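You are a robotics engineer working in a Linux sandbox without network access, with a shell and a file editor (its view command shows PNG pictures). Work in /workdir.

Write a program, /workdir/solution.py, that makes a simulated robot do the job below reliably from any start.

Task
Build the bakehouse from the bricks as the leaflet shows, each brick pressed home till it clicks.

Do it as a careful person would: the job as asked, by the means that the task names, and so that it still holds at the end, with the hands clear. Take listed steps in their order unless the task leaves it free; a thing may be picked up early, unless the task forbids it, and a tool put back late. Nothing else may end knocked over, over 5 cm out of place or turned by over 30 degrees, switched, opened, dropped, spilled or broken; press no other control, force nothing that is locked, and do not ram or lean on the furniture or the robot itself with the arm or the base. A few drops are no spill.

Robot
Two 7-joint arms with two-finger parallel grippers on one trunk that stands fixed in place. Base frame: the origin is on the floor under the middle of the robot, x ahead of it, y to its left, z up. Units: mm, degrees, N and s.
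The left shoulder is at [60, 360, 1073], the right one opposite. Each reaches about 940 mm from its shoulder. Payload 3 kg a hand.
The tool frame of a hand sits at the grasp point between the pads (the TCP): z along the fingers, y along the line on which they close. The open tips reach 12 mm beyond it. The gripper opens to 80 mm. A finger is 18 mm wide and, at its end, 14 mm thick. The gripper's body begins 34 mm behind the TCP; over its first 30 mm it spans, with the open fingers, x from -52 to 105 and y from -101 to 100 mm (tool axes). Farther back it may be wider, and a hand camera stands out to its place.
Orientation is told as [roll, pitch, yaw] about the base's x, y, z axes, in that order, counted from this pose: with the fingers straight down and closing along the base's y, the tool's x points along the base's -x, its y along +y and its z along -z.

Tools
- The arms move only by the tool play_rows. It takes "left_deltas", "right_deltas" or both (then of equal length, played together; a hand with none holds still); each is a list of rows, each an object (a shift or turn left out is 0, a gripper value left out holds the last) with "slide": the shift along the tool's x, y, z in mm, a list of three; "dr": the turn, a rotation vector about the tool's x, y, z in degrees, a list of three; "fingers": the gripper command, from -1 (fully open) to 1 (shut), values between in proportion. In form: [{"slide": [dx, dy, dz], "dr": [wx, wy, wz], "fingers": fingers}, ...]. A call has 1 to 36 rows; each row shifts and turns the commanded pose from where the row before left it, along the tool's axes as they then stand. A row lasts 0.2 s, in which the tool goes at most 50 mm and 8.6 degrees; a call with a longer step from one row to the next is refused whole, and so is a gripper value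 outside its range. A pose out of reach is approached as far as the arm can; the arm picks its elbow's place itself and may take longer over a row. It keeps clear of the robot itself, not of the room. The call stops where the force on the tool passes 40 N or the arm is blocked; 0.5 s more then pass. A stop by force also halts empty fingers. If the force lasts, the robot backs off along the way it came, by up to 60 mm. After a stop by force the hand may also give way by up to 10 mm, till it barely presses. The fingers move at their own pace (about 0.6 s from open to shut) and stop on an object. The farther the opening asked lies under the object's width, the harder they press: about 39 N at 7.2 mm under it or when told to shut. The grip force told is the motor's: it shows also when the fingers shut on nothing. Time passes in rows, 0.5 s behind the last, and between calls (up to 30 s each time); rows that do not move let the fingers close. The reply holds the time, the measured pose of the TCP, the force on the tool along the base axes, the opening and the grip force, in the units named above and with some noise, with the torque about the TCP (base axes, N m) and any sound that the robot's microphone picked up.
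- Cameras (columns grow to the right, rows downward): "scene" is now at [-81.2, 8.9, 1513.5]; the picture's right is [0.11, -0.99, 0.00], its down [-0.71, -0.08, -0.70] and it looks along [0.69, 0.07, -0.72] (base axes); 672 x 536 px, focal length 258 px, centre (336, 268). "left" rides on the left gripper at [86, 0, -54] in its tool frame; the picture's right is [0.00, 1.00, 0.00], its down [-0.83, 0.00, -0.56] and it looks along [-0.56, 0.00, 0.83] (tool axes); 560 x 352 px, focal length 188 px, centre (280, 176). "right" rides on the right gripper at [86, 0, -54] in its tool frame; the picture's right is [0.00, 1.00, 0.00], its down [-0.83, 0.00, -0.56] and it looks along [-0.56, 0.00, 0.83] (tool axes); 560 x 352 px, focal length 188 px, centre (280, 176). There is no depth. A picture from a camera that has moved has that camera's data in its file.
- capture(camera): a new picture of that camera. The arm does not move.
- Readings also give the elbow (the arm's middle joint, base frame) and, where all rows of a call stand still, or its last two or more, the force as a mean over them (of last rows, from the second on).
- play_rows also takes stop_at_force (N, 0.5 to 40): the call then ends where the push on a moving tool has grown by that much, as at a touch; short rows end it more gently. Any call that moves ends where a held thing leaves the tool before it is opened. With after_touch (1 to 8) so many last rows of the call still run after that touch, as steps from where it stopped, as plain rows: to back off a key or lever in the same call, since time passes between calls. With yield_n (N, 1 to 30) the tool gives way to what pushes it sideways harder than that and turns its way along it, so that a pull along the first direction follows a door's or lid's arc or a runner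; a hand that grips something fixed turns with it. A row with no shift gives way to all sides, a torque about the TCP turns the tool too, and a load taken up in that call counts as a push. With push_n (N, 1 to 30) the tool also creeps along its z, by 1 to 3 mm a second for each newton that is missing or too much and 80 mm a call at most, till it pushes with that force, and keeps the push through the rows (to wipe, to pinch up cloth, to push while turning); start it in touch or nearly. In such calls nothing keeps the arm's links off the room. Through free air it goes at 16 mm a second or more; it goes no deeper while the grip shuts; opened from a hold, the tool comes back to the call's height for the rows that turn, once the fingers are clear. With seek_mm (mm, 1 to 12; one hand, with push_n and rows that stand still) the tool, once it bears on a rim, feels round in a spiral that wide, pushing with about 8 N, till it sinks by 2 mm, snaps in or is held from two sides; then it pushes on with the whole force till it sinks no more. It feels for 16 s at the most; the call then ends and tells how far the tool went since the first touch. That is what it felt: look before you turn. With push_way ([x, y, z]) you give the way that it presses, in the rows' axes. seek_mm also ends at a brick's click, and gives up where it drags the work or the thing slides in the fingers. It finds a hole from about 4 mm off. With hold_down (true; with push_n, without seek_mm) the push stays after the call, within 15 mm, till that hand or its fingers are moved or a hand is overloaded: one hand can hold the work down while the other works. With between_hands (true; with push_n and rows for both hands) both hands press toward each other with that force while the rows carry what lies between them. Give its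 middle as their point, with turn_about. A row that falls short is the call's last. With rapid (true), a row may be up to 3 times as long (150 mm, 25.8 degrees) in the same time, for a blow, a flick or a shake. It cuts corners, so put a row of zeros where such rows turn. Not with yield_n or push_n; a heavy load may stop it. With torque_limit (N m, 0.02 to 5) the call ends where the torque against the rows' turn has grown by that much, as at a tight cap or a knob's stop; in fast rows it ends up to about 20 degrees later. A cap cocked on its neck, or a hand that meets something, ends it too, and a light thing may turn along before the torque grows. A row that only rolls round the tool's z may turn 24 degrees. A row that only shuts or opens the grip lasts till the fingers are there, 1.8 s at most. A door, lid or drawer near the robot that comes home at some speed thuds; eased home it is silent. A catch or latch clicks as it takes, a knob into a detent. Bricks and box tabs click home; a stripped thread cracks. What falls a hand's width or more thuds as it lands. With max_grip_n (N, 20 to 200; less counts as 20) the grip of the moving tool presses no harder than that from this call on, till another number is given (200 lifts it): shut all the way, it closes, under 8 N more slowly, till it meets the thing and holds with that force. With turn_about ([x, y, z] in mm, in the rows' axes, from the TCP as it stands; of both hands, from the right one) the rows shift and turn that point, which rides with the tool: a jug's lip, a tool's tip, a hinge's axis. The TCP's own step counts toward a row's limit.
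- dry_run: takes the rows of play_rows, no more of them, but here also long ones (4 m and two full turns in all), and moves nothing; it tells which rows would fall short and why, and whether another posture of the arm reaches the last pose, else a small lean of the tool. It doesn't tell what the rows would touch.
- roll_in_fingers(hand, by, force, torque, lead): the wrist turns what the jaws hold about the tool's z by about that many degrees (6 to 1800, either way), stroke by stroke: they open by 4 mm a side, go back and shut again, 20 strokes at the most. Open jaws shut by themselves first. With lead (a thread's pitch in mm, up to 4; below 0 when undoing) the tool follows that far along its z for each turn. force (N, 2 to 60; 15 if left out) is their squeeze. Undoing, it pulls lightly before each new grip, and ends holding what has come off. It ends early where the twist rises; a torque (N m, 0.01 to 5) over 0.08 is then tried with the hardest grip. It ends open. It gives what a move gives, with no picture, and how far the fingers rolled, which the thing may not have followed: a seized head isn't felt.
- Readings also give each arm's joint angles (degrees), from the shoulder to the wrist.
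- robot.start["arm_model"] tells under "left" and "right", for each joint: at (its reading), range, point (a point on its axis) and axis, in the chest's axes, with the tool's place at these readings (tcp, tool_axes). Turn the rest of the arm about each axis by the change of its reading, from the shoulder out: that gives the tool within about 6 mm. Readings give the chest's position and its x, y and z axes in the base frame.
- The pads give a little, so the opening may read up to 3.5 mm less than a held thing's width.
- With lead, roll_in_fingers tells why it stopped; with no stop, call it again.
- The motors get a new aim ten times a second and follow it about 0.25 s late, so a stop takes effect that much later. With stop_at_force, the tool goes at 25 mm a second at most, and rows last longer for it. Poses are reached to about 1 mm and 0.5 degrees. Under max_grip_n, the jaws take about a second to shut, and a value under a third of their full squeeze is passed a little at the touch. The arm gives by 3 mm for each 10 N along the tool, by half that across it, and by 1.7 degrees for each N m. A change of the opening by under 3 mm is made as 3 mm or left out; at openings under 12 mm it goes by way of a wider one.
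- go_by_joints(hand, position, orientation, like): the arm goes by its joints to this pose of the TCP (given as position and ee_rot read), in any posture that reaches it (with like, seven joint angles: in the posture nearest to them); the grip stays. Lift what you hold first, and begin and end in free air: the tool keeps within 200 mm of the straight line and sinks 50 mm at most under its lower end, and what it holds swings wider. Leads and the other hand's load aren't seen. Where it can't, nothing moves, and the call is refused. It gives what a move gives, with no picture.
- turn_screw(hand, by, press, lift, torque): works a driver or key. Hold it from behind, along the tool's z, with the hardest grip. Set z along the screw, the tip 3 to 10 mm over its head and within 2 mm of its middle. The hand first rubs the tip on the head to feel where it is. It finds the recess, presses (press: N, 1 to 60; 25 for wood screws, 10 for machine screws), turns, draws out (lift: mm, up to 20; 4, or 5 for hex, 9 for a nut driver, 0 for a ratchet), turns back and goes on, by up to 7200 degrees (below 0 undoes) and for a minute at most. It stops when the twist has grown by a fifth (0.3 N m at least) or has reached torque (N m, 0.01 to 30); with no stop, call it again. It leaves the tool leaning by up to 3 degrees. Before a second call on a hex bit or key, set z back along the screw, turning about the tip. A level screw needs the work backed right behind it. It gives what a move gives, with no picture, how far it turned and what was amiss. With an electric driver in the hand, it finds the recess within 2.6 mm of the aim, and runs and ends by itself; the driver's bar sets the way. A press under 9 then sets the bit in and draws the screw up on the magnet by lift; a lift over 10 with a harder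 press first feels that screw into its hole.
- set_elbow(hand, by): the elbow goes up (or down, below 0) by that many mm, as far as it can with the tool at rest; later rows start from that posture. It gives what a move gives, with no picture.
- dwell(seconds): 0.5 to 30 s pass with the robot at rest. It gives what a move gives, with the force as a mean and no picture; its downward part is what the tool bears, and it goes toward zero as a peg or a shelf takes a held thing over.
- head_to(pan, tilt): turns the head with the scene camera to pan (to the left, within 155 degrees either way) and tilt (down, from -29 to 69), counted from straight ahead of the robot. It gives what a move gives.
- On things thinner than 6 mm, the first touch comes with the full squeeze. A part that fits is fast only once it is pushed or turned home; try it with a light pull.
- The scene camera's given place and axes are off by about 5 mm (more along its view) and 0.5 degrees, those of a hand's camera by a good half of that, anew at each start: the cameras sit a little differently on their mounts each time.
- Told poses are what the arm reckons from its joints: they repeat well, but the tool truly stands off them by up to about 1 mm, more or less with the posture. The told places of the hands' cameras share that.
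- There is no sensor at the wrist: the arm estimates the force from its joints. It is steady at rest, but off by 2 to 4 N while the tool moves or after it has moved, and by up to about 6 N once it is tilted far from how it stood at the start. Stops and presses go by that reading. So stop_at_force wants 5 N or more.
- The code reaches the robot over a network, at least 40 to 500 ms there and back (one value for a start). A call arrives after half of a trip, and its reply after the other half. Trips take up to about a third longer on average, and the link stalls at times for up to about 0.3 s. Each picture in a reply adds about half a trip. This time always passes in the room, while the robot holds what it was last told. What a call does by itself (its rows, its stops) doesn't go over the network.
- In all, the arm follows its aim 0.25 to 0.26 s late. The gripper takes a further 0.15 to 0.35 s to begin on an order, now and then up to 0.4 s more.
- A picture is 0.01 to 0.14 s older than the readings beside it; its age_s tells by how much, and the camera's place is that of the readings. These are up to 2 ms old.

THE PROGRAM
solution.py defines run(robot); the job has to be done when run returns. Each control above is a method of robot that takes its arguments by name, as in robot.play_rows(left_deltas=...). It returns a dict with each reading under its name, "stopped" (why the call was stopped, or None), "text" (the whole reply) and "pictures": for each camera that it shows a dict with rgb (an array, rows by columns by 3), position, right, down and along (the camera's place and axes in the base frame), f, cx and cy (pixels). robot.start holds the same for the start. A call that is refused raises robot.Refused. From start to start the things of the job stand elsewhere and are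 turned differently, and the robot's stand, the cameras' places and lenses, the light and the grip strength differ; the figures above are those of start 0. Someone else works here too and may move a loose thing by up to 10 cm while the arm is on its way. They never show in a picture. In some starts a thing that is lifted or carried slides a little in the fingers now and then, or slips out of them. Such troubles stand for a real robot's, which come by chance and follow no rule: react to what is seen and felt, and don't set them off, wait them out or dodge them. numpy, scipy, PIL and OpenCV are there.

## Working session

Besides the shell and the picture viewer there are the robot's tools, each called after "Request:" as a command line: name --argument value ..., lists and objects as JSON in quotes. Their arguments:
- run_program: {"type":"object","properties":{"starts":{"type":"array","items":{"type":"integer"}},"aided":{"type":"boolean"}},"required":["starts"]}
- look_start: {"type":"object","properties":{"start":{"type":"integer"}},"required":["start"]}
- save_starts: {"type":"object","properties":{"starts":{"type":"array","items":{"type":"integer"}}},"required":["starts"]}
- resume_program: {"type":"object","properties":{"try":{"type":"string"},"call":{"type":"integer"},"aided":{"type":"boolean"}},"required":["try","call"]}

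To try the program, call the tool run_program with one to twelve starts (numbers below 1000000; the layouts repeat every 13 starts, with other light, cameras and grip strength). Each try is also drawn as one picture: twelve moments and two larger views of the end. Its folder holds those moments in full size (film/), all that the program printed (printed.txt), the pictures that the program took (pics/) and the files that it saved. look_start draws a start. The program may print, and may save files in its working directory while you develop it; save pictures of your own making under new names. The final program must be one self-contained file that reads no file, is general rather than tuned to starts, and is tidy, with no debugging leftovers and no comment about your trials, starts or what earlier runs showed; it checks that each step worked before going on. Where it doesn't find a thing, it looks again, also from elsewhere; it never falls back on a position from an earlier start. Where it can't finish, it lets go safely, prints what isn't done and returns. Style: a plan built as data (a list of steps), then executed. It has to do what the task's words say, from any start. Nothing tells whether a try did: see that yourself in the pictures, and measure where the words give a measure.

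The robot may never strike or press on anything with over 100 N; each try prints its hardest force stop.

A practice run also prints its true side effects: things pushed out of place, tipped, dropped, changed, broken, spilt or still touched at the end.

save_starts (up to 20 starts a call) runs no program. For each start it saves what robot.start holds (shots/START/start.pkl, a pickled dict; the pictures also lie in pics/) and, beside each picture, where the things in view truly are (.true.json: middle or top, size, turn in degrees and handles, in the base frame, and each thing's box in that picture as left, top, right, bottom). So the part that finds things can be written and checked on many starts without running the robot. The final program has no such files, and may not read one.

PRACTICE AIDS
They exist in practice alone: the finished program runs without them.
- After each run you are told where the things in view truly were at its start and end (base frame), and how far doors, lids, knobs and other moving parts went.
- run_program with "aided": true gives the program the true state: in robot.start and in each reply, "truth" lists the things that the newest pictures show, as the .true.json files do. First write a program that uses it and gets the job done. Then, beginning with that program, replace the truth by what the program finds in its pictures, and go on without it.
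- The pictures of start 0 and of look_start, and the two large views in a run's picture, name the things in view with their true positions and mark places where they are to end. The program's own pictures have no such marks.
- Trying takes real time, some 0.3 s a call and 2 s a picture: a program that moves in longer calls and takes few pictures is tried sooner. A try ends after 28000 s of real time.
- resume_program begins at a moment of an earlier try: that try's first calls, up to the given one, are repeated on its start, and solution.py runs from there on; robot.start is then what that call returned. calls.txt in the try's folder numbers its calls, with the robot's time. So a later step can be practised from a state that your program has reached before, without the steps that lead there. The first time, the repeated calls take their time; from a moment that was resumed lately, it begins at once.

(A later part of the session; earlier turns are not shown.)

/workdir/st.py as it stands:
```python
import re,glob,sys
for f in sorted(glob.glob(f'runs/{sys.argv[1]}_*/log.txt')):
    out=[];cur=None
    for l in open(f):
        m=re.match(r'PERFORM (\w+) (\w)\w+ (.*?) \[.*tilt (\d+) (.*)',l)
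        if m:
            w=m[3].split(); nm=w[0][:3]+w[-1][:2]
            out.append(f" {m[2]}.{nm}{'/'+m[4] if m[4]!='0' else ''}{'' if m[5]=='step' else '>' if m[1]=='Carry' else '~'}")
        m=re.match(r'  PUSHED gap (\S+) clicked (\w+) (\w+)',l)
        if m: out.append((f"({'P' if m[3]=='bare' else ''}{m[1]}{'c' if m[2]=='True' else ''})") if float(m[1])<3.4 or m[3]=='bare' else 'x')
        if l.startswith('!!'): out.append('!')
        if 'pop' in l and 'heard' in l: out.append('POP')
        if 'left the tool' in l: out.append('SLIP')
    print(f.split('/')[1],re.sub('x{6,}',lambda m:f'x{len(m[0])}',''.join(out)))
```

```bash
cd /workdir && python st.py 034 | cut -c1-700; cat seg.py; grep -n "" runs/034_start200/log.txt | sed -n '/PERFORM Carry left orange/,$p' | head -120 | cut -c1-250
```

```text
034_start200  l.redsl> r.whibr> l.grepl~ r.redbr/35~ l.oraplx!SLIP!!!!!! l.orapl(1.7)(P4.25)(P4.55)(1.45)(P4.15)(P4.45)(3.25)(P4.15)(P4.35)!!!!!!!!!!!!!!!!!!!!!!!!!!!!!!!!!!
034_start201  l.grebr> r.grepl/35~ r.orapl(2.4)(P1.4c) l.grebr(0.0c) l.grebr(-0.2c) l.whiar(0.5c) l.whibr(0.2c) r.whibr(-0.83c) l.lonpl(-0.7c) r.redbr(0.4c) r.redsl(0.4c) l.redsl(0.3c) r.blabr(-0.2c) l.brobr> r.brobr/15(-0.01c) l.whibr(0.3c) r.yelsl/15(0.31c)
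034_start202  l.whiar> r.redsl> l.grepl/35~ r.blabr/45> l.orapl(1.0)(P0.2c) r.grebr(-0.1c) r.grebr(0.1c) l.whiar(0.1c) l.whibr(1.3c) r.whibr(0.1c) l.lonpl(2.49c)(P0.1) r.redbr(0.2c) r.redsl(0.2c) r.redsl(0.3c) r.blabr(-0.1c) l.brobr/15(0.09c) l.whibr(-0.1c) l.yelsl/15(0.19c)
034_start203  l.brobr> l.grepl~ l.blabr/45~ r.grebr/25> r.orapl(1.9)(P0.7c) r.grebr(-0.1c) r.grebr/15(0.99c) l.whiar(0.2c) l.whibr(0.2c) l.whibr(0.0c) l.lonpl(-0.1c) r.redbr(0.2c) r.redsl(0.6c) r.redsl> l.redsl(0.1c) l.blabr/15(-0.19c) l.brobr/15(0.09c) l.whibr/15(-1.4)(P-0.2c) r.yelsl> l.yelsl/15(-0.11c)
034_start204  r.redsl> r.grepl~ l.orapl(1.5)(P0.15c) r.grebr(-1.61c)(P-0.15) r.grebr(-0.0c) r.whiar/15> l.whiar(0.9c) r.whibr(0.5c) l.whibr/15(2.99c)(P0.05) l.lonpl(0.2c) r.redbr(1.9c)(P0.85) r.redsl! l.redsl(0.2c) r.redsl(0.0c) r.blabr(1.91)(P3.85)(P4.05)(-0.55c) l.brobr/15(0.09c) r.whibr(0.0)(P-7.05)(P-7.65)!!!!!!!!!!!!
034_start205  l.redsl> l.brobr> r.whibr> l.grepl~ r.blabr/45~ l.orapl(1.5)(P-0.05c) r.grebr/15(-0.21c) r.grebr/15(0.09c) r.whiar(0.2c) r.whibr(-0.3c) l.whibr(0.0c) l.lonpl(0.3c) r.redbr(-0.3c) l.redsl(0.0c) r.redsl(0.4c) r.blabr/15(-0.01c) r.brobr/15(0.19c) r.whibr(-0.3c) r.yelsl/15> r.yelsl> r.yelsl/15(-0.11c)
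034_start206  r.grebr> l.whibr> r.grepl~ l.orapl(1.4)(P0.1c) r.grebrx(0.4c) l.grebr! r.grebr(0.3c) l.whiar(0.5c) l.whibr(-0.4c) r.whibr(0.1c) l.lonpl(0.2c) r.redbr(-0.4c) l.redsl(0.1c) r.redsl(0.2c) r.blabr(-0.1c) l.brobr/15(-0.11c) l.whibr(0.2c) r.yelsl/15(-0.11c)
034_start207  l.blabr> l.redsl> l.grepl/25~ l.orapl(1.1)(P-0.1c) l.grebr(0.0c) r.grebr(0.3c) r.whiar/15> r.whiar(-0.0c) r.whibr(-0.1c) l.whibr(0.0c)POP(P0.2c) l.lonpl(-1.03c) r.redbr(-0.0c) l.redsl(0.0c) r.redsl(0.1c) l.blabr(0.1c) l.brobr/15! l.brobr/15(0.29c) l.whibr(0.2c) r.yelsl/15(0.19c)
034_start208  r.yelsl> l.grebr> r.grepl~ r.redsl/45~ l.orapl(2.1)(P0.25c) r.grebr(-0.4c) r.grebr(-0.3c) r.whiar(-0.6c) r.whibr(0.1c) l.whibr(0.1c) l.lonpl(0.3c) r.redbr(0.0c) r.redsl(0.1c) r.redsl/15> r.redsl(0.1c) r.blabr(0.3c) l.brobr/15(-0.19c) l.whibr(-0.0c) r.yelsl/15(0.49c)
034_start209  r.redbr> l.lonpl> r.grepl~ l.whibr/25> l.orapl(1.5)(P-0.15c) r.grebr(0.1c) r.grebr/15(0.09c) l.whiar(0.2c) l.redsl~ r.whibr(0.5c) l.whibr(0.4c) l.lonpl(0.0c) r.redbr(0.4c) l.redsl> r.redsl(0.2c) r.redsl(0.3c) r.blabr(-0.2c) l.brobr/15! l.brobr/15! l.brobr/15(-0.11c) l.whibr(0.0c) r.yelsl/15(-0.01c)
034_start210  r.grepl~ r.whiar/35~ l.lonpl/35>! l.orapl(1.2)(P-0.05c) r.grebr(-0.3c) r.grebr/15(-0.49c) r.whiarx(-0.14c) r.whibr(0.2c) r.whibr(0.0c) l.whibr> l.whibr> l.whibr> l.whibr>!!!!!!!!!!!!!!!!
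034_start211  r.whibr> r.grepl~ r.redsl/35~ r.yelsl/45~ r.yelsl/25> l.orapl! l.oraplSLIP! l.orapl(2.5)(P3.95)(P3.95)(1.05)(P-0.05c) r.grebr(0.1c) r.grebr! r.grebr! r.grebr(-0.0c) l.whiar(0.6c) r.whibr(-0.1c) l.whibr(0.3c) l.lonpl(-0.1c) r.redbr/15(-0.51c) r.redsl/15> r.redsl(-0.2c) r.redsl(-0.0c) r.blabr(2.5c)(P-0.05) r.brobr/15(-0.11c) l.whibr(0.0c)POP(P0.05c) r.yelsl/15(0.09c)
import sys,re
# usage: seg.py run_start built [maxlines] : log lines of the step with that many parts built
f=open(f'runs/{sys.argv[1]}/log.txt').read().split('\n')
on=False;out=[]
for l in f:
    m=re.match(r'STATE c\d+ built (\d+)',l)
    if m: on=int(m.group(1))==int(sys.argv[2])
    if on:
        l=re.sub(r" J \[.*?\]","",l); l=re.sub(r" t [\d.]+ cpu \d+","",l); l=re.sub(r'\s+',' ',l)
        out.append(l[:210])
pat=sys.argv[3] if len(sys.argv)>3 else '.'
print('\n'.join(l for l in out if re.search(pat,l)))
97:PERFORM Carry left orange plate [631.33 402.26  23.19] tilt 0 step
98:   play c107 l 9 {'stop_at_force': 7} at [631.5 402.8 754.1] off [ 0.43  0.37  0.95  0.2  -0.1  -0.01] F [-0.7, -0.5, 0.5] w 40.0  
99:   play c108 l 1 {'max_grip_n': 200} at [631.5 402.7 754.3] off [ 0.34  0.33  0.75  0.2  -0.   -0.01] F [-0.4, -0.4, 0.0] w 31.0  
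100:  look v030 c110 left at [631.6 403.1 789.1] -67 t 279.5 cpu 52 J [12, 33, -16, 121, 18, 29, -83]
101:  load [ 0.49 -0.03 -0.   -0.    0.    0.02] 0.53
102:  look v031 c112 left at [711.5  59.9 791.2] -76 t 283.6 cpu 52 J [34, 52, -12, 83, 13, 47, -58]
103:  measure green base plate [700.86  40.45 739.87   0.35   0.16 -75.66] 0.34
104:  load [ 0.59  0.02 -0.   -0.   -0.    0.23] 0.43
105:  seat: part off [ 0.42 -1.18 30.5  -0.1   0.1  -0.21]
106:   play c114 l 8 {'stop_at_force': 7} at [712.8  60.8 768.6] off [ 0.11  0.34 -0.4   0.1   0.1   0.11] F [-0.4, -0.7, 1.0] w 31.0  
107:  look v032 c115 left at [712.8  60.8 768.6] -76 t 288.5 cpu 54 J [34, 55, -12, 82, 13, 45, -58]
108:  measure green base plate [700.74  40.29 739.86   0.28   0.13 -75.66] 0.37
109:  load [ 0.5   0.02 -0.   -0.   -0.    0.25] 0.44
110:  seat: part off [ 0.1   0.24  7.9  -0.1   0.1  -0.09]
111:   play c119 l 4  at [713.   60.7 768. ] off [-0.4   1.18 -2.4  -0.44 -0.06  0.05] F [0.6, -1.8, 5.0] w 29.2  
112:   play c120 l 4  at [712.2  59.9 768.3] off [-1.19  0.55 -3.34 -0.18 -0.16  0.16] F [3.1, -2.8, 9.8] w 28.8  
113:  settled [ 0.85  0.53  1.1  -0.2   0.1  -0.09]
114:   bear c121 l 9  at [712.4  59.8 767.5] off [ -1.67   2.15 -14.51  -0.8   -0.1   -0.1 ] F [-0.9, -0.4, 33.2] w 28.8  
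115:   bear c122 l 3  at [712.4  60.  767.4] off [ -2.67   3.77 -15.6   -1.1   -0.3   -0.  ] F [2.9, -2.5, 33.1] w 28.8  
116:   bear c123 l 4  at [712.5  60.1 767.3] off [ -2.99   4.4  -17.92  -1.2   -0.3   -0.1 ] F [0.1, -1.1, 38.6] w 28.8  
117:  RUB 0.7 2.2
118:   bear c124 l 9  at [712.7  60.2 767.4] off [-0.28  1.15 -2.72 -0.3   0.1  -0.1 ] F [3.6, -0.5, 14.7] w 28.8  
119:   bear c125 l 35  at [712.8  59.5 767.4] off [-0.98  1.07 -2.72 -0.2  -0.   -0.1 ] F [1.3, -1.3, 11.6] w 28.8  
120:   bear c126 l 5  at [712.3  59.8 767.3] off [-1.64  2.06 -8.62 -0.6  -0.1  -0.1 ] F [3.3, -2.4, 20.9] w 28.8  
121:   bear c127 l 5  at [712.1  60.  767.2] off [ -2.61   3.49 -15.59  -1.1   -0.3   -0.1 ] F [2.1, -2.3, 31.6] w 28.8  
122:   bear c128 l 4  at [712.1  60.2 767.2] off [ -2.79   4.05 -18.01  -1.2   -0.3   -0.1 ] F [-0.8, -0.8, 37.2] w 28.8  
123:  RUB 2.0 3.8
124:   bear c129 l 9  at [712.1  60.4 767.3] off [ 0.06  0.61 -2.72 -0.1  -0.1  -0.1 ] F [1.1, -1.6, 13.4] w 28.8  
125:   bear c130 l 35  at [712.4  59.6 766.7] off [-0.79  0.71 -2.11 -0.1  -0.2  -0.1 ] F [1.8, -3.1, 12.2] w 28.8  
126:   bear c131 l 5  at [712.2  59.6 766.6] off [-1.8   1.93 -8.62 -0.5  -0.4  -0.1 ] F [3.2, -2.7, 22.0] w 28.8  
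127:   bear c132 l 5  at [712.3  60.  764.9] off [ -2.63   3.71 -13.99  -1.2   -0.5   -0.  ] F [2.9, -3.2, 30.8] w 28.8  
128:   bear c133 l 4  at [712.2  60.  764.8] off [ -3.01   4.1  -17.91  -1.3   -0.5   -0.1 ] F [-1.2, -1.4, 38.4] w 28.8  
129:   bear c134 l 10  at [712.3  60.2 765.2] off [ 0.27  0.17 -0.4  -0.2  -0.2  -0.1 ] F [1.9, -2.7, 11.5] w 28.8  
130:  PUSHED gap 4.5 clicked False orange plate tool off home [-0.58 -0.36 -4.5  -0.   -0.3  -0.01]
131:   play c135 l 1  at [711.6  60.2 765.2] off [ 0.44 -0.5   3.6   0.1  -0.   -0.1 ] F [1.0, -1.3, 5.7] w 28.8  
132:   play c136 l 1  at [710.3  61.3 765.7] off [ 1.82 -1.49  3.1   0.5   0.3  -0.1 ] F [0.3, -1.1, 1.1] w 28.8  
133:  look v033 c138 left at [711.9  60.2 793.1] -76 t 340.6 cpu 55 J [33, 52, -11, 83, 12, 47, -58]
134:!! Trying again, since the orange plate isn't held by its sides.
135:   play c140 RAISED at [683.2  73.7 915.4] stopped in row 18 (left hand): the held thing left the tool; the commanded pose is now the measured one
136:!! While recovering: the orange plate has left the fingers.
137:MAP 739.85 [('red brick', [825.0, -116.0], 0.84, 1), ('white brick', [768.0, 499.0], 0.78, 1), ('grey brick', [765.0, -79.0], 0.88, 1), ('grey brick', [758.0, -247.0], 0.85, 1), ('long brown plate', [752.0, 288.0], 0.85, 1), ('brown brick', [705.
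138:  look v034 c142 left at [664.6  58.9 940.1] 153 t 349.0 cpu 55 J [14, 24, 9, 121, -31, 1, -155]
139:  measure green base plate [697.03  37.28 741.     0.01   0.44 -75.18] 0.87
140:  look v035 c144 left at [654.8 494.7 915. ] -167 t 354.1 cpu 56 J [-12, 19, -6, 134, -29, -10, -155]
141:  look v036 c146 left at [668.6 320.7 914.6] 176 t 357.9 cpu 56 J [6, 19, -8, 134, -31, -10, -152]
142:  look v037 c148 left at [642.4 153.9 915.1] 160 t 361.8 cpu 57 J [18, 20, -4, 132, -35, -8, -150]
143:  look v038 c151 right at [ 656.1 -494.7  914.3] 168 t 375.3 cpu 59 J [-14, 19, -2, 135, -18, -9, -165]
144:  look v039 c153 right at [ 669.  -321.2  915. ] -176 t 379.1 cpu 60 J [3, 19, -4, 135, -21, -10, -162]
145:  look v040 c155 right at [ 641.6 -153.7  915.8] -160 t 383.1 cpu 61 J [19, 20, -4, 133, -24, -9, -159]
146:  look v041 c158 left at [645.8  62.8 844.9] 153 t 398.4 cpu 63 J [23, 33, 0, 121, -23, -5, -160]
147:  look v042 c160 left at [688.7  39.7 822.6] 148 t 401.4 cpu 63 J [15, 47, 15, 88, -15, 47, -177]
148:  look v043 c162 left at [643.7  33.6 843.9] -162 t 405.1 cpu 63 J [54, 37, -24, 112, -32, 18, -97]
149:  look v044 c164 left at [684.9  54.8 822.2] -117 t 409.3 cpu 63 J [31, 44, -6, 91, 6, 45, -94]
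150:  look v045 c166 left at [685.8  13.2 844.3] -72 t 412.8 cpu 63 J [43, 70, -21, 42, 0, 93, -41]
151:  look v046 c168 left at [672.   49.9 821.8] -27 t 417.1 cpu 64 J [46, 45, -23, 93, 22, 46, -13]
152:  look v047 c170 left at [676.3  36.4 821.6] 68 t 421.6 cpu 64 J [59, 53, -39, 89, 39, 52, 75]
153:!! Standing the fallen orange plate up.
154:   play c172 l 11 {'stop_at_force': 7} at [680.3  47.4 765.7] off [-0.72  0.26  1.07 -0.01 -0.2  -0.16] F [-2.9, -2.3, -0.7] w 40.0  
155:   play c173 l 1 {'max_grip_n': 200} at [680.3  47.6 765.6] off [-0.91  0.35  1.    0.16  0.3   0.03] F [-3.5, -3.3, -1.0] w 31.3  
156:  look v048 c176 left at [784.1 232.  789. ] -116 t 444.0 cpu 69 J [1, 66, 3, 57, 29, 73, -125]
157:   play c177 l 10 {'stop_at_force': 7} at [784.1 233.2 759.6] off [-0.48 -0.24 -1.65 -0.22 -0.1  -0.03] F [-1.4, -1.2, 3.1] w 31.3  
158:   play c178 l 1 {'max_grip_n': 20} at [784.1 233.2 759.6] off [-0.48 -0.24 -1.65 -0.22 -0.1  -0.03] F [-1.2, -1.4, 3.3] w 31.3  
159:   play c179 l 1 {'max_grip_n': 20} at [783.7 232.9 758.2] off [-0.09 -0.47 -0.23 -0.22 -0.1  -0.03] F [-1.9, -1.7, 0.1] w 41.4  
160:  look v049 c182 left at [742.3 232.8 843.3] 169 t 455.1 cpu 70 J [8, 37, 1, 114, -7, -1, -175]
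161:  look v050 c184 left at [789.2 222.8 820.2] 164 t 458.3 cpu 70 J [7, 53, 6, 75, -6, 52, -182]
162:  look v051 c186 left at [747.9 203.3 843.5] -146 t 461.9 cpu 70 J [42, 44, -30, 104, -13, 20, -111]
163:  look v052 c188 left at [782.7 234.8 821.7] -101 t 465.4 cpu 70 J [22, 52, -16, 79, 17, 52, -100]
164:  look v053 c190 left at [757.6 203.3 847.5] -56 t 468.9 cpu 70 J [30, 71, -30, 42, 8, 94, -43]
165:  look v054 c192 left at [770.9 227.6 821.4] -11 t 472.4 cpu 70 J [34, 54, -31, 81, 32, 53, -16]
166:  look v055 c194 left at [779.2 216.3 821.3] 84 t 476.9 cpu 71 J [42, 62, -45, 76, 46, 60, 74]
167:!! Standing the fallen orange plate up.
168:   play c196 l 11 {'stop_at_force': 7} at [770.7 212.9 758.3] off [ 1.23  0.43  0.36  0.06 -0.1   0.1 ] F [-0.4, -0.6, 0.8] w 41.0  
169:   play c197 l 1 {'max_grip_n': 200} at [770.6 213.  759. ] off [ 0.99  0.48 -0.31  0.06  0.4   0.1 ] F [-1.1, -0.5, 1.2] w 31.0  
170:  look v056 c200 left at [724.  356.9 791.1] 67 t 497.1 cpu 75 J [2, 65, -22, 65, 57, 95, 35]
171:   play c201 l 10 {'stop_at_force': 7} at [724.3 357.3 761.7] off [ 1.38  0.45 -2.05 -0.23 -0.2   0.02] F [-4.2, -0.4, 5.3] w 31.0  
172:   play c202 l 1 {'max_grip_n': 20} at [724.3 357.3 761.7] off [ 0.   0.  -0.   0.1  0.   0. ] F [-4.3, -0.4, 5.5] w 31.0  
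173:   play c203 l 1 {'max_grip_n': 20} at [724.2 357.5 761.7] off [-0.09  0.17 -0.11  0.15 -0.1   0.13] F [-2.5, -1.9, 0.6] w 41.0  
174:  look v057 c207 left at [680.7 345.9 841. ] 179 t 514.2 cpu 75 J [2, 30, -6, 128, -31, -9, -152]
175:  look v058 c209 left at [729.5 342.7 819.4] 174 t 517.1 cpu 76 J [-16, 42, 19, 98, -19, 42, -173]
176:  look v059 c211 left at [691.2 317.8 840.8] -136 t 520.7 cpu 76 J [26, 32, -22, 119, -44, 17, -87]
177:  look v060 c213 left at [720.6 354.  818.9] -91 t 524.2 cpu 76 J [3, 39, -3, 101, 3, 40, -92]
178:  look v061 c215 left at [746.2 316.6 868.7] -46 t 527.9 cpu 76 J [19, 56, -17, 62, -5, 86, -38]
179:  look v062 c217 left at [710.  344.7 818.7] -1 t 531.6 cpu 76 J [19, 39, -18, 104, 18, 40, -11]
180:  look v063 c219 left at [720.6 334.6 818.6] 94 t 536.1 cpu 76 J [33, 46, -35, 100, 36, 46, 75]
181:!! Standing the fallen orange plate up.
182:   play c221 l 11 {'stop_at_force': 7} at [711.8 335.5 756.5] off [ 1.27  0.43  0.6   0.1  -0.2   0.  ] F [0.1, -0.5, 1.6] w 40.7  
183:   play c222 l 1 {'max_grip_n': 200} at [711.9 335.5 756.7] off [ 1.09  0.47  0.48  0.1  -0.2   0.  ] F [0.1, -0.5, 1.5] w 31.0  
184:  look v064 c225 left at [708.3 354.5 790.4] 67 t 555.5 cpu 80 J [-9, 58, -3, 73, 42, 85, 38]
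185:   play c226 l 10 {'stop_at_force': 7} at [707.9 354.4 760.6] off [ 1.52  0.54 -1.4   0.26  0.1  -0.14] F [-2.4, -2.3, 0.2] w 31.0 stopped in row 10 (left hand): the force on the tool changed by as muc 
186:   play c227 l 1 {'max_grip_n': 20} at [707.9 354.3 760.6] off [ 0.06 -0.04  0.07  0.   -0.    0.  ] F [-2.5, -2.4, 0.3] w 31.0  
187:   play c228 l 1 {'max_grip_n': 20} at [707.9 354.3 760.6] off [ 0.06 -0.04  0.07  0.   -0.    0.  ] F [-2.4, -2.5, 0.0] w 41.0  
188:  look v065 c232 left at [665.9 345.6 843.4] 179 t 572.9 cpu 80 J [1, 29, -8, 126, -56, -9, -129]
189:  look v066 c234 left at [714.8 343.3 821.4] 173 t 576.0 cpu 81 J [-27, 44, 32, 101, -32, 45, -166]
190:  look v067 c236 left at [676.9 318.  843. ] -137 t 579.7 cpu 81 J [5, 28, -1, 119, -63, 24, -76]
191:  look v068 c238 left at [705.1 354.4 821.5] -91 t 583.4 cpu 81 J [-12, 38, 14, 105, -14, 40, -82]
192:  look v069 c240 left at [731.6 316.1 842.4] -47 t 586.9 cpu 81 J [10, 54, -2, 68, -17, 83, -32]
193:  look v070 c242 left at [695.2 345.2 821.8] -1 t 590.5 cpu 81 J [5, 35, -4, 108, 3, 37, -2]
194:  look v071 c244 left at [705.6 334.5 820.9] 93 t 595.0 cpu 81 J [22, 39, -21, 104, 20, 41, 83]
195:!! Standing the fallen orange plate up.
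196:   play c246 l 11 {'stop_at_force': 7} at [698.9 334.7 755.8] off [-0.19  0.47  1.05 -0.09 -0.2  -0.34] F [-2.4, -2.5, -0.9] w 40.7  
197:   play c247 l 1 {'max_grip_n': 200} at [698.9 334.8 755.8] off [-0.25  0.51  0.98 -0.02  0.3  -0.15] F [-2.5, -2.5, -0.8] w 31.3  
198:  look v072 c251 left at [713.  347.3 788.7] -158 t 619.7 cpu 87 J [-19, 66, 29, 61, -14, 89, -153]
199:   play c252 l 10 {'stop_at_force': 7} at [714.  348.3 759.9] off [-0.92 -0.33 -2.06  0.01  0.2   0.17] F [-3.1, -1.8, 4.7] w 31.3  
200:   play c253 l 1 {'max_grip_n': 20} at [714.  348.3 759.9] off [-0.92 -0.33 -2.06  0.01  0.2   0.17] F [-3.1, -1.9, 4.5] w 31.3  
201:   play c254 l 1 {'max_grip_n': 20} at [714.  348.3 759.9] off [-0.92 -0.33 -2.06 -0.03  0.2   0.26] F [-1.7, -1.8, -0.1] w 41.4  
202:  look v073 c257 left at [665.7 346.2 843.4] 178 t 630.5 cpu 87 J [0, 30, -9, 124, -69, -9, -117]
203:  look v074 c259 left at [715.2 343.8 821.1] 174 t 633.7 cpu 88 J [-33, 46, 38, 100, -38, 47, -162]
204:  look v075 c261 left at [676.8 318.5 843.1] -136 t 637.4 cpu 88 J [-5, 29, 10, 118, -69, 28, -73]
205:  look v076 c263 left at [705.  354.8 821.3] -92 t 640.9 cpu 88 J [-20, 39, 22, 105, -21, 40, -78]
206:  look v077 c265 left at [731.8 317.2 842.5] -46 t 644.4 cpu 88 J [5, 54, 6, 68, -22, 84, -29]
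207:  look v078 c267 left at [695.5 345.2 821.6] -1 t 648.0 cpu 88 J [-4, 35, 5, 108, -5, 37, 3]
208:  look v079 c269 left at [705.4 335.4 821. ] 94 t 652.6 cpu 89 J [13, 37, -12, 105, 11, 39, 89]
209:!! Standing the fallen orange plate up.
210:   play c271 l 11 {'stop_at_force': 7} at [691.8 342.4 755.6] off [ 0.51  0.63  0.89 -0.18  0.1   0.21] F [-1.0, -1.7, 0.7] w 40.0  
211:   play c272 l 1 {'max_grip_n': 200} at [691.7 342.3 755.6] off [ 0.46  0.5   0.92 -0.18  0.1   0.21] F [-1.0, -1.7, 0.6] w 31.0  
212:  look v080 c275 left at [694.3 354.3 788.9] 66 t 674.9 cpu 93 J [-26, 58, 21, 79, 23, 77, 45]
213:   play c276 l 10 {'stop_at_force': 7} at [693.7 354.4 760.2] off [ 1.69 -0.1  -1.86  0.11  0.2  -0.01] F [-2.4, -2.5, -0.1] w 31.0 stopped in row 10 (left hand): the force on the tool changed by as muc 
214:   play c277 l 1 {'max_grip_n': 20} at [693.8 354.3 760.2] off [ 0.03 -0.13  0.04  0.    0.   -0.  ] F [-2.5, -2.5, -0.2] w 31.0  
215:   play c278 l 1 {'max_grip_n': 20} at [693.7 354.3 760.2] off [ 0.06 -0.04  0.07  0.    0.   -0.  ] F [-2.5, -2.6, -0.4] w 41.0  
216:STATE c279 built 0 next orange plate
```

View /workdir/runs/034_start200/film.png

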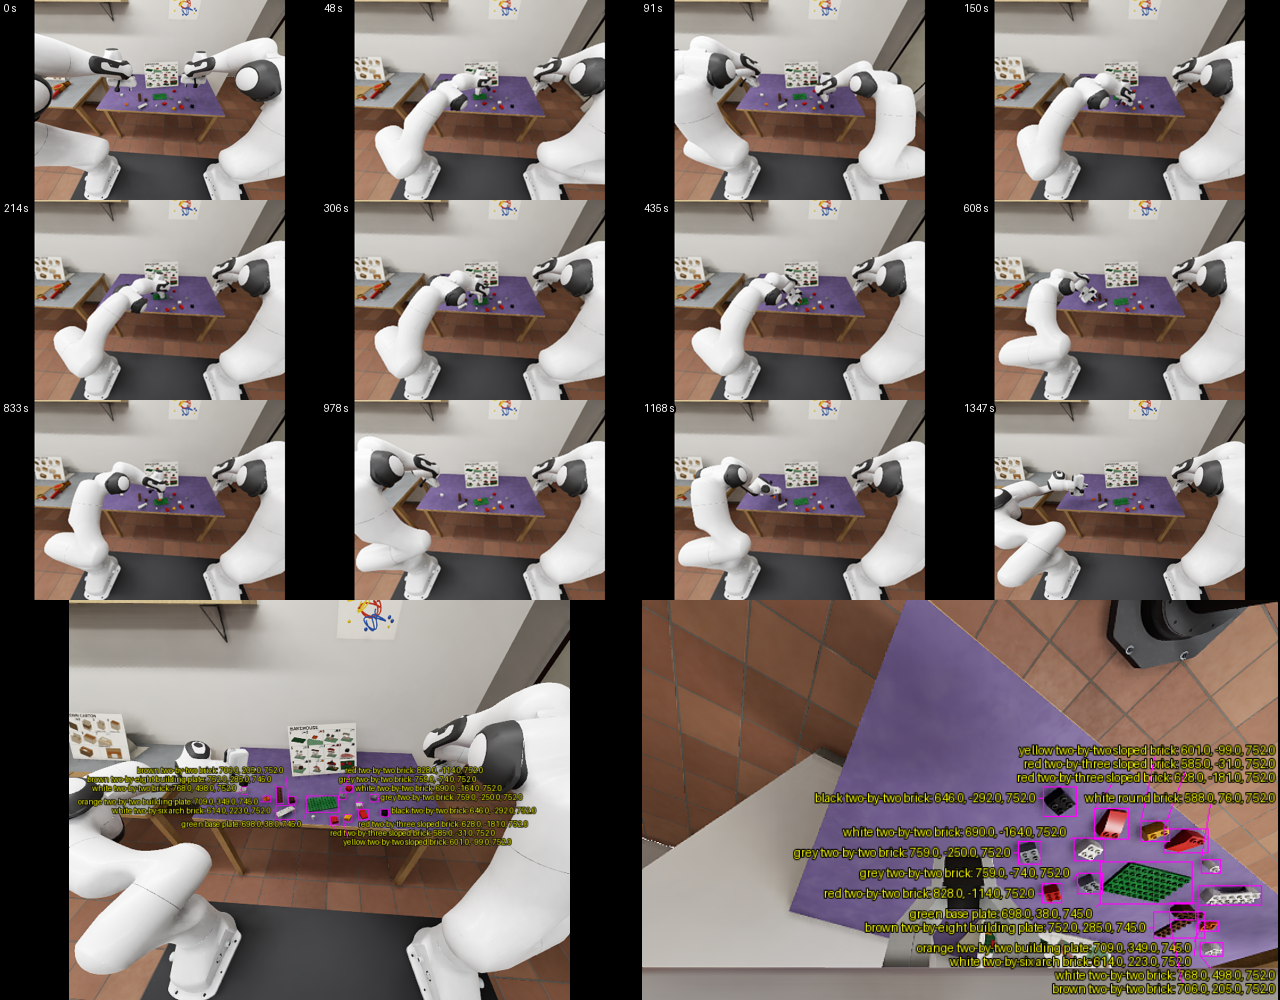

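```bash
cd /workdir && cat t18.py; python t18.py 034:200:32 034:200:33 034:200:34 034:200:42 034:200:44 034:200:50 034:200:52 034:200:58 034:200:60 2>&1 | tail -3; grep -n "" runs/034_start200/log.txt | sed -n '216,330p' | cut -c1-220
```

```text
from dev import *
def lv(s,n,run=24):
    d=pickle.load(open(f'/workdir/runs/{run:03d}_start{s}/v{n:03d}.pkl','rb'))
    return View(d['pic'],d['mount'],d['width']),d
if __name__=='__main__':
    ims=[]
    for a in sys.argv[1:]:
        s,n=map(int,a.split(':')[-2:]); v,d=lv(s,n,int(a.split(':')[0]) if a.count(':')==2 else 24)
        im=np.ascontiguousarray(v.rgb[::-1,::-1,::-1].astype(np.uint8)); cv2.putText(im,a,(5,15),0,.5,(0,255,255),1); ims.append(im)
    tile(ims,3 if len(ims)>4 else 2)
216:STATE c279 built 0 next orange plate
217:  look v081 c281 left at [682.4 328.2 807.7] 36 t 692.4 cpu 101 J [-5, 36, 8, 110, -9, 35, 45]
218:  look v082 c283 left at [669.1 349.2 914.4] 179 t 701.1 cpu 101 J [-27, 22, 19, 124, -85, 0, -107]
219:  look v083 c285 left at [683.4 330.7 814.9] -114 t 708.6 cpu 104 J [-24, 38, 27, 109, -27, 39, -94]
220:  examine x -> orange plate [683.39 331.44 742.76   0.     0.   -23.97] 0.63 
221:PERFORM Carry left orange plate [683.39 331.44 -23.97] tilt 0 step
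222:   play c287 l 9 {'stop_at_force': 7} at [683.8 331.5 755.3] off [ 0.22  0.35 -0.25  0.2   0.1   0.03] F [0.5, -1.7, 0.6] w 40.0  
223:   play c288 l 1 {'max_grip_n': 200} at [683.3 331.9 755.2] off [ 0.38 -0.26 -0.15 -0.3  -0.    0.13] F [0.1, -1.7, 0.4] w 31.0  
224:  look v084 c290 left at [682.5 331.5 789.5] -114 t 718.4 cpu 106 J [-23, 41, 26, 109, -29, 36, -93]
225:  load [-4.35  0.1  -0.    0.   -0.    0.09] 0.8
226:  look v085 c292 left at [709.4  53.6 793.5] -75 t 722.2 cpu 107 J [9, 53, 20, 83, -22, 48, -38]
227:  measure green base plate [696.16  37.85 739.68   0.2    0.28 -75.1 ] 0.33
228:  load [-6.04  0.04 -0.   -0.    0.    0.11] 0.69
229:  seat: part off [-1.52  0.36 31.9   0.    0.   -0.09]
230:   play c294 l 8 {'stop_at_force': 7} at [709.7  51.9 768.9] off [-0.2   0.21  0.2   0.    0.    0.09] F [0.0, -1.0, 1.0] w 31.0  
231:  look v086 c295 left at [709.7  51.9 768.9] -75 t 727.2 cpu 108 J [10, 56, 20, 81, -23, 47, -38]
232:  measure green base plate [696.15  37.89 739.65   0.23   0.16 -75.08] 0.36
233:  load [-7.22 -0.06 -0.   -0.   -0.    0.08] 0.67
234:  seat: part off [-0.96  0.08  7.3   0.    0.   -0.14]
235:  settled [ 0.09 -0.1   0.1  -0.1  -0.   -0.24]
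236:   bear c298 l 9  at [710.6  50.6 766. ] off [ -1.97   2.77 -12.61  -0.3   -0.2   -0.06] F [-2.4, 0.6, 20.2] w 31.0  
237:   bear c299 l 4  at [710.5  50.8 765.2] off [ -3.14   4.17 -15.42  -0.7   -0.5   -0.06] F [-0.2, -0.5, 24.5] w 31.0  
238:   bear c300 l 4  at [710.2  50.9 763. ] off [ -3.42   4.36 -16.35  -0.5   -0.5   -0.06] F [0.4, -1.9, 25.2] w 31.0  
239:   bear c301 l 9  at [709.8  50.7 763.3] off [ 0.06  0.21 -0.76  0.    0.    0.04] F [-1.1, 0.2, 3.9] w 31.0  
240:  PUSHED gap 1.7 clicked False orange plate tool off home [-0.23 -0.15 -1.7   0.    0.    0.24]
241:   play c302 l 1 {'max_grip_n': 20} at [709.8  50.7 763.3] off [ 0.06  0.21 -0.76  0.    0.    0.04] F [-1.2, 0.1, 3.9] w 31.0  
242:   play c303 l 1 {'max_grip_n': 20} at [709.8  50.7 763. ] off [ 0.06  0.21 -0.46  0.    0.   -0.06] F [-1.1, -0.5, 3.3] w 41.0  
243: PRESS left [-16.   16.   29.5]
244:  look v087 c306 left at [707.2  57.6 824.5] -75 t 745.4 cpu 109 J [8, 49, 21, 85, -21, 49, -38]
245:  measure green base plate [696.31  37.78 739.52   0.22   0.08 -75.07] 0.66
246:   play c308 l 6 {'stop_at_force': 7} at [707.9  57.2 775.4] off [-0.22  0.2  -0.55 -0.1  -0.1  -0.27] F [-1.0, -1.9, 1.0] w 0.0  
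247:   bear c309 l 9  at [708.6  57.3 773.5] off [ -2.02   2.69 -12.41  -0.5   -0.4   -0.27] F [-1.1, -0.6, 19.9] w 0.0  
248:   bear c310 l 4  at [708.6  57.3 773.4] off [ -3.37   4.1  -16.14  -0.7   -0.5   -0.27] F [-1.1, -1.2, 26.1] w 0.0  
249:   bear c311 l 4  at [708.5  57.4 773.4] off [ -3.7    4.49 -18.56  -0.8   -0.5   -0.27] F [0.1, -0.9, 29.1] w 0.0  
250:   bear c312 l 10  at [708.4  57.5 773.6] off [-0.06  0.76 -0.75 -0.1  -0.1  -0.17] F [-0.1, -1.1, 1.1] w 0.0  
251:  PUSHED gap 4.25 clicked False bare
252: PRESS left [-16.   16.   29.5]
253:  look v088 c315 left at [708.   57.6 825.5] -75 t 762.6 cpu 111 J [8, 49, 21, 85, -21, 50, -39]
254:  measure green base plate [696.5   38.06 739.79   0.21   0.12 -75.07] 0.61
255:   play c317 l 6 {'stop_at_force': 7} at [707.7  57.9 774.9] off [ 0.28 -0.07 -0.05 -0.    0.   -0.17] F [-0.4, -0.8, 0.3] w 0.0  
256:   bear c318 l 8  at [708.4  57.4 773.8] off [ -2.09   2.27 -12.2   -0.4   -0.2   -0.17] F [-1.8, 0.3, 19.5] w 0.0  
257:   bear c319 l 4  at [708.4  57.5 773.8] off [ -3.36   3.71 -15.73  -0.4   -0.3   -0.17] F [-1.5, -0.5, 25.0] w 0.0  
258:   bear c320 l 3  at [708.3  57.5 773.8] off [ -3.78   4.09 -18.05  -0.5   -0.5   -0.17] F [-0.6, -1.3, 29.0] w 0.0  
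259:   bear c321 l 10  at [708.1  57.8 773.9] off [ 0.08  0.29 -0.15 -0.    0.   -0.17] F [-1.2, -1.3, 0.6] w 0.0  
260:  PUSHED gap 4.55 clicked False bare
261:   play c324 l 8 {'stop_at_force': 7} at [708.4  57.7 765.9] off [-0.09  0.55  0.1  -0.   -0.1  -0.17] F [-0.1, -1.1, 1.3] w 40.0  
262:   play c325 l 1 {'max_grip_n': 200} at [708.5  57.7 766. ] off [-0.12  0.65  0.   -0.   -0.1  -0.17] F [0.0, -1.0, 1.4] w 31.3  
263:  look v089 c327 left at [707.4  57.1 800.9] -75 t 785.9 cpu 112 J [9, 52, 20, 84, -21, 48, -39]
264:  load [ 0.26  0.06 -0.    0.   -0.   -0.04] 0.79
265:  look v090 c329 left at [708.   57.3 793.7] -75 t 788.4 cpu 112 J [10, 52, 19, 84, -21, 47, -39]
266:  measure green base plate [697.21  37.67 739.55   0.35   0.13 -75.04] 0.35
267:  load [ 0.88  0.27 -0.   -0.   -0.    0.01] 0.77
268:  seat: part off [ 0.81 -0.88 32.25  0.   -0.    0.15]
269:   play c331 l 8 {'stop_at_force': 7} at [708.7  58.6 769.2] off [ 0.27  0.13 -0.25 -0.    0.1  -0.15] F [0.4, -1.5, 1.6] w 31.3  
270:  look v091 c332 left at [708.7  58.6 769.2] -75 t 793.1 cpu 113 J [9, 56, 20, 82, -23, 46, -38]
271:  measure green base plate [697.03  37.6  739.64   0.24   0.17 -75.07] 0.39
272:  load [ 1.15  0.12 -0.   -0.   -0.   -0.08] 0.75
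273:  seat: part off [-0.37  0.16  7.75 -0.    0.1   0.09]
274:  settled [ 0.24  1.14  0.05 -0.   -0.1  -0.11]
275:   bear c338 l 9  at [708.5  57.5 765.8] off [ -1.99   1.95 -12.26  -0.42  -0.08   0.06] F [-1.9, -0.1, 22.7] w 31.3  
276:   bear c339 l 4  at [708.4  57.6 762.9] off [ -3.26   3.31 -12.97  -0.02  -0.18   0.16] F [1.3, -1.9, 22.5] w 31.3  
277:   bear c340 l 5  at [708.4  57.6 762.9] off [ -3.74   3.84 -18.18  -0.02  -0.28   0.16] F [1.0, -1.2, 30.4] w 31.3  
278:   bear c341 l 10  at [708.6  57.5 762.9] off [-0.26  0.23 -0.22  0.08  0.12  0.06] F [-0.1, -0.7, 4.5] w 31.3  
279:  PUSHED gap 1.45 clicked False orange plate tool off home [-0.69 -0.23 -1.45  0.    0.1   0.11]
280:   play c342 l 1 {'max_grip_n': 20} at [708.6  57.5 762.9] off [-0.26  0.23 -0.22  0.08  0.12  0.06] F [0.0, -0.8, 4.7] w 31.3  
281:   play c343 l 1 {'max_grip_n': 20} at [708.8  57.5 762.9] off [-0.31  0.42 -0.22  0.08  0.12  0.06] F [0.1, -0.4, 4.0] w 41.4  
282: PRESS left [-16.   16.   29.5]
283:  look v092 c346 left at [708.5  57.3 824.1] -75 t 816.2 cpu 114 J [8, 50, 21, 84, -21, 50, -39]
284:  measure green base plate [697.73  37.86 739.68   0.24   0.06 -75.03] 0.62
285:   play c348 l 6 {'stop_at_force': 7} at [708.8  57.1 774.5] off [-0.27 -0.34  0.35  0.    0.    0.07] F [-0.8, -0.8, 0.0] w 0.0  
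286:   bear c349 l 8  at [709.3  56.8 773.4] off [ -2.4    1.85 -11.42  -0.3   -0.2    0.07] F [-4.0, -0.5, 18.9] w 0.0  
287:   bear c350 l 4  at [709.3  56.9 773.4] off [ -3.67   3.3  -15.36  -0.5   -0.4    0.07] F [-1.9, -1.5, 25.2] w 0.0  
288:   bear c351 l 3  at [709.3  56.9 773.4] off [ -4.12   3.76 -17.68  -0.5   -0.3    0.07] F [-4.3, -0.4, 30.8] w 0.0  
289:   bear c352 l 10  at [709.3  57.6 773.5] off [0.08 0.27 0.25 0.   0.   0.07] F [-0.7, -0.2, 0.4] w 0.0  
290:  PUSHED gap 4.15 clicked False bare
291: PRESS left [-16.   16.   29.5]
292:  look v093 c355 left at [709.3  58.1 824.2] -75 t 832.7 cpu 115 J [8, 50, 21, 84, -21, 50, -39]
293:  measure green base plate [698.13  37.53 739.72   0.26   0.08 -75.03] 0.62
294:   play c357 l 6 {'stop_at_force': 7} at [709.4  57.2 774.5] off [ 0.1  -0.03  0.35  0.    0.    0.07] F [-1.1, -0.6, 0.1] w 0.0  
295:   bear c358 l 8  at [710.1  56.9 773.6] off [ -2.09   2.36 -11.62  -0.4   -0.2    0.07] F [0.0, -1.7, 20.8] w 0.0  
296:   bear c359 l 4  at [710.1  57.  773.6] off [ -3.35   3.8  -15.37  -0.5   -0.4    0.06] F [1.3, -2.7, 24.7] w 0.0  
297:   bear c360 l 3  at [710.   57.  773.6] off [ -3.77   4.17 -17.7   -0.6   -0.4    0.06] F [1.4, -1.9, 29.5] w 0.0  
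298:   bear c361 l 10  at [709.3  57.4 773.8] off [ 0.31 -0.08  0.15  0.    0.    0.07] F [-0.8, -1.5, 1.4] w 0.0  
299:  PUSHED gap 4.45 clicked False bare
300:   play c364 l 9 {'stop_at_force': 7} at [709.8  57.2 764.6] off [-0.01  0.35  1.3   0.    0.    0.17] F [-0.1, -0.5, 0.6] w 40.0  
301:   play c365 l 1 {'max_grip_n': 200} at [709.7  57.1 764.7] off [-0.08  0.23  1.2   0.    0.    0.17] F [-0.2, -0.6, 0.7] w 31.3  
302:  look v094 c367 left at [709.1  58.1 799.6] -75 t 855.1 cpu 116 J [9, 52, 20, 84, -21, 48, -39]
303:  load [ 0.64 -0.04  0.    0.    0.    0.18] 0.78
304:  look v095 c369 left at [709.4  57.8 791.7] -75 t 857.7 cpu 117 J [9, 53, 20, 83, -21, 48, -39]
305:  measure green base plate [698.13  37.87 739.61   0.24   0.11 -75.03] 0.37
306:  load [ 1.07 -0.02  0.    0.    0.    0.34] 0.76
307:  seat: part off [ 0.43 -0.55 31.45 -0.    0.    0.17]
308:   play c371 l 8 {'stop_at_force': 7} at [710.9  58.7 767.6] off [0.06 1.13 0.15 0.   0.   0.33] F [-1.0, -1.7, 1.3] w 31.3  
309:  look v096 c372 left at [710.9  58.7 767.6] -76 t 862.2 cpu 117 J [10, 56, 19, 82, -22, 46, -39]
310:  measure green base plate [698.12  37.63 739.72   0.24   0.18 -75.06] 0.38
311:  load [ 0.89  0.13  0.   -0.    0.    0.51] 0.72
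312:  seat: part off [-0.12  1.44  7.35 -0.    0.   -0.13]
313:  settled [ 0.15 -0.12 -0.15  0.2   0.1  -0.03]
314:   bear c377 l 9  at [710.4  57.5 764.4] off [ -2.71   3.41 -11.83  -0.54  -0.4    0.28] F [-0.7, -0.8, 20.0] w 31.3  
315:   bear c378 l 4  at [710.5  57.6 764. ] off [ -4.     4.99 -15.26  -0.84  -0.6    0.27] F [2.3, -1.7, 24.4] w 31.3  
316:   bear c379 l 4  at [710.4  57.7 763.5] off [ -4.35   5.38 -17.51  -0.54  -0.6    0.27] F [-0.2, -1.0, 28.2] w 31.3  
317:  RUB 0.7 2.2
318:   bear c380 l 9  at [710.2  57.8 763.6] off [-1.16  1.99 -2.69 -0.34 -0.4   0.38] F [-0.7, -1.2, 4.9] w 31.3  
319:   bear c381 l 35  at [710.3  57.3 763.6] off [-1.67  1.96 -2.69 -0.34 -0.4   0.38] F [-0.9, -0.9, 5.1] w 31.3  
320:   bear c382 l 5  at [709.8  57.5 763.4] off [-2.56  2.82 -8.49 -0.54 -0.5   0.37] F [-2.6, -0.2, 15.2] w 31.3  
321:   bear c383 l 5  at [709.8  57.5 763.4] off [ -3.94   4.27 -15.65  -0.54  -0.5    0.37] F [-1.5, -0.4, 26.1] w 31.3  
322:   bear c384 l 3  at [709.7  57.6 763.4] off [ -4.27   4.69 -17.98  -0.54  -0.6    0.37] F [0.9, -2.3, 28.5] w 31.3  
323:  RUB 2.0 3.8
324:   bear c385 l 9  at [709.5  58.  763.5] off [-0.79  1.36 -2.69 -0.34 -0.4   0.48] F [-1.0, -1.6, 5.2] w 31.3  
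325:   bear c386 l 35  at [710.3  58.3 763.4] off [-0.7   2.21 -2.59 -0.34 -0.4   0.38] F [1.4, -1.6, 4.3] w 31.3  
326:   bear c387 l 5  at [710.2  58.3 763.3] off [-1.89  3.41 -8.59 -0.44 -0.5   0.38] F [-0.1, -0.6, 14.7] w 31.3  
327:   bear c388 l 5  at [710.2  58.3 763.3] off [ -3.26   4.88 -15.65  -0.54  -0.5    0.37] F [0.8, -0.7, 25.6] w 31.3  
328:   bear c389 l 3  at [710.2  58.3 763.3] off [ -3.72   5.36 -17.97  -0.54  -0.5    0.37] F [2.1, -0.4, 28.6] w 31.3  
329:   bear c390 l 10  at [710.2  58.8 763.5] off [ 0.32  1.69 -0.18 -0.14 -0.2   0.38] F [0.0, -1.7, 3.2] w 31.3  
330:  PUSHED gap 3.25 clicked False orange plate tool off home [ 0.4   0.78 -3.25 -0.3  -0.2   0.13]
```

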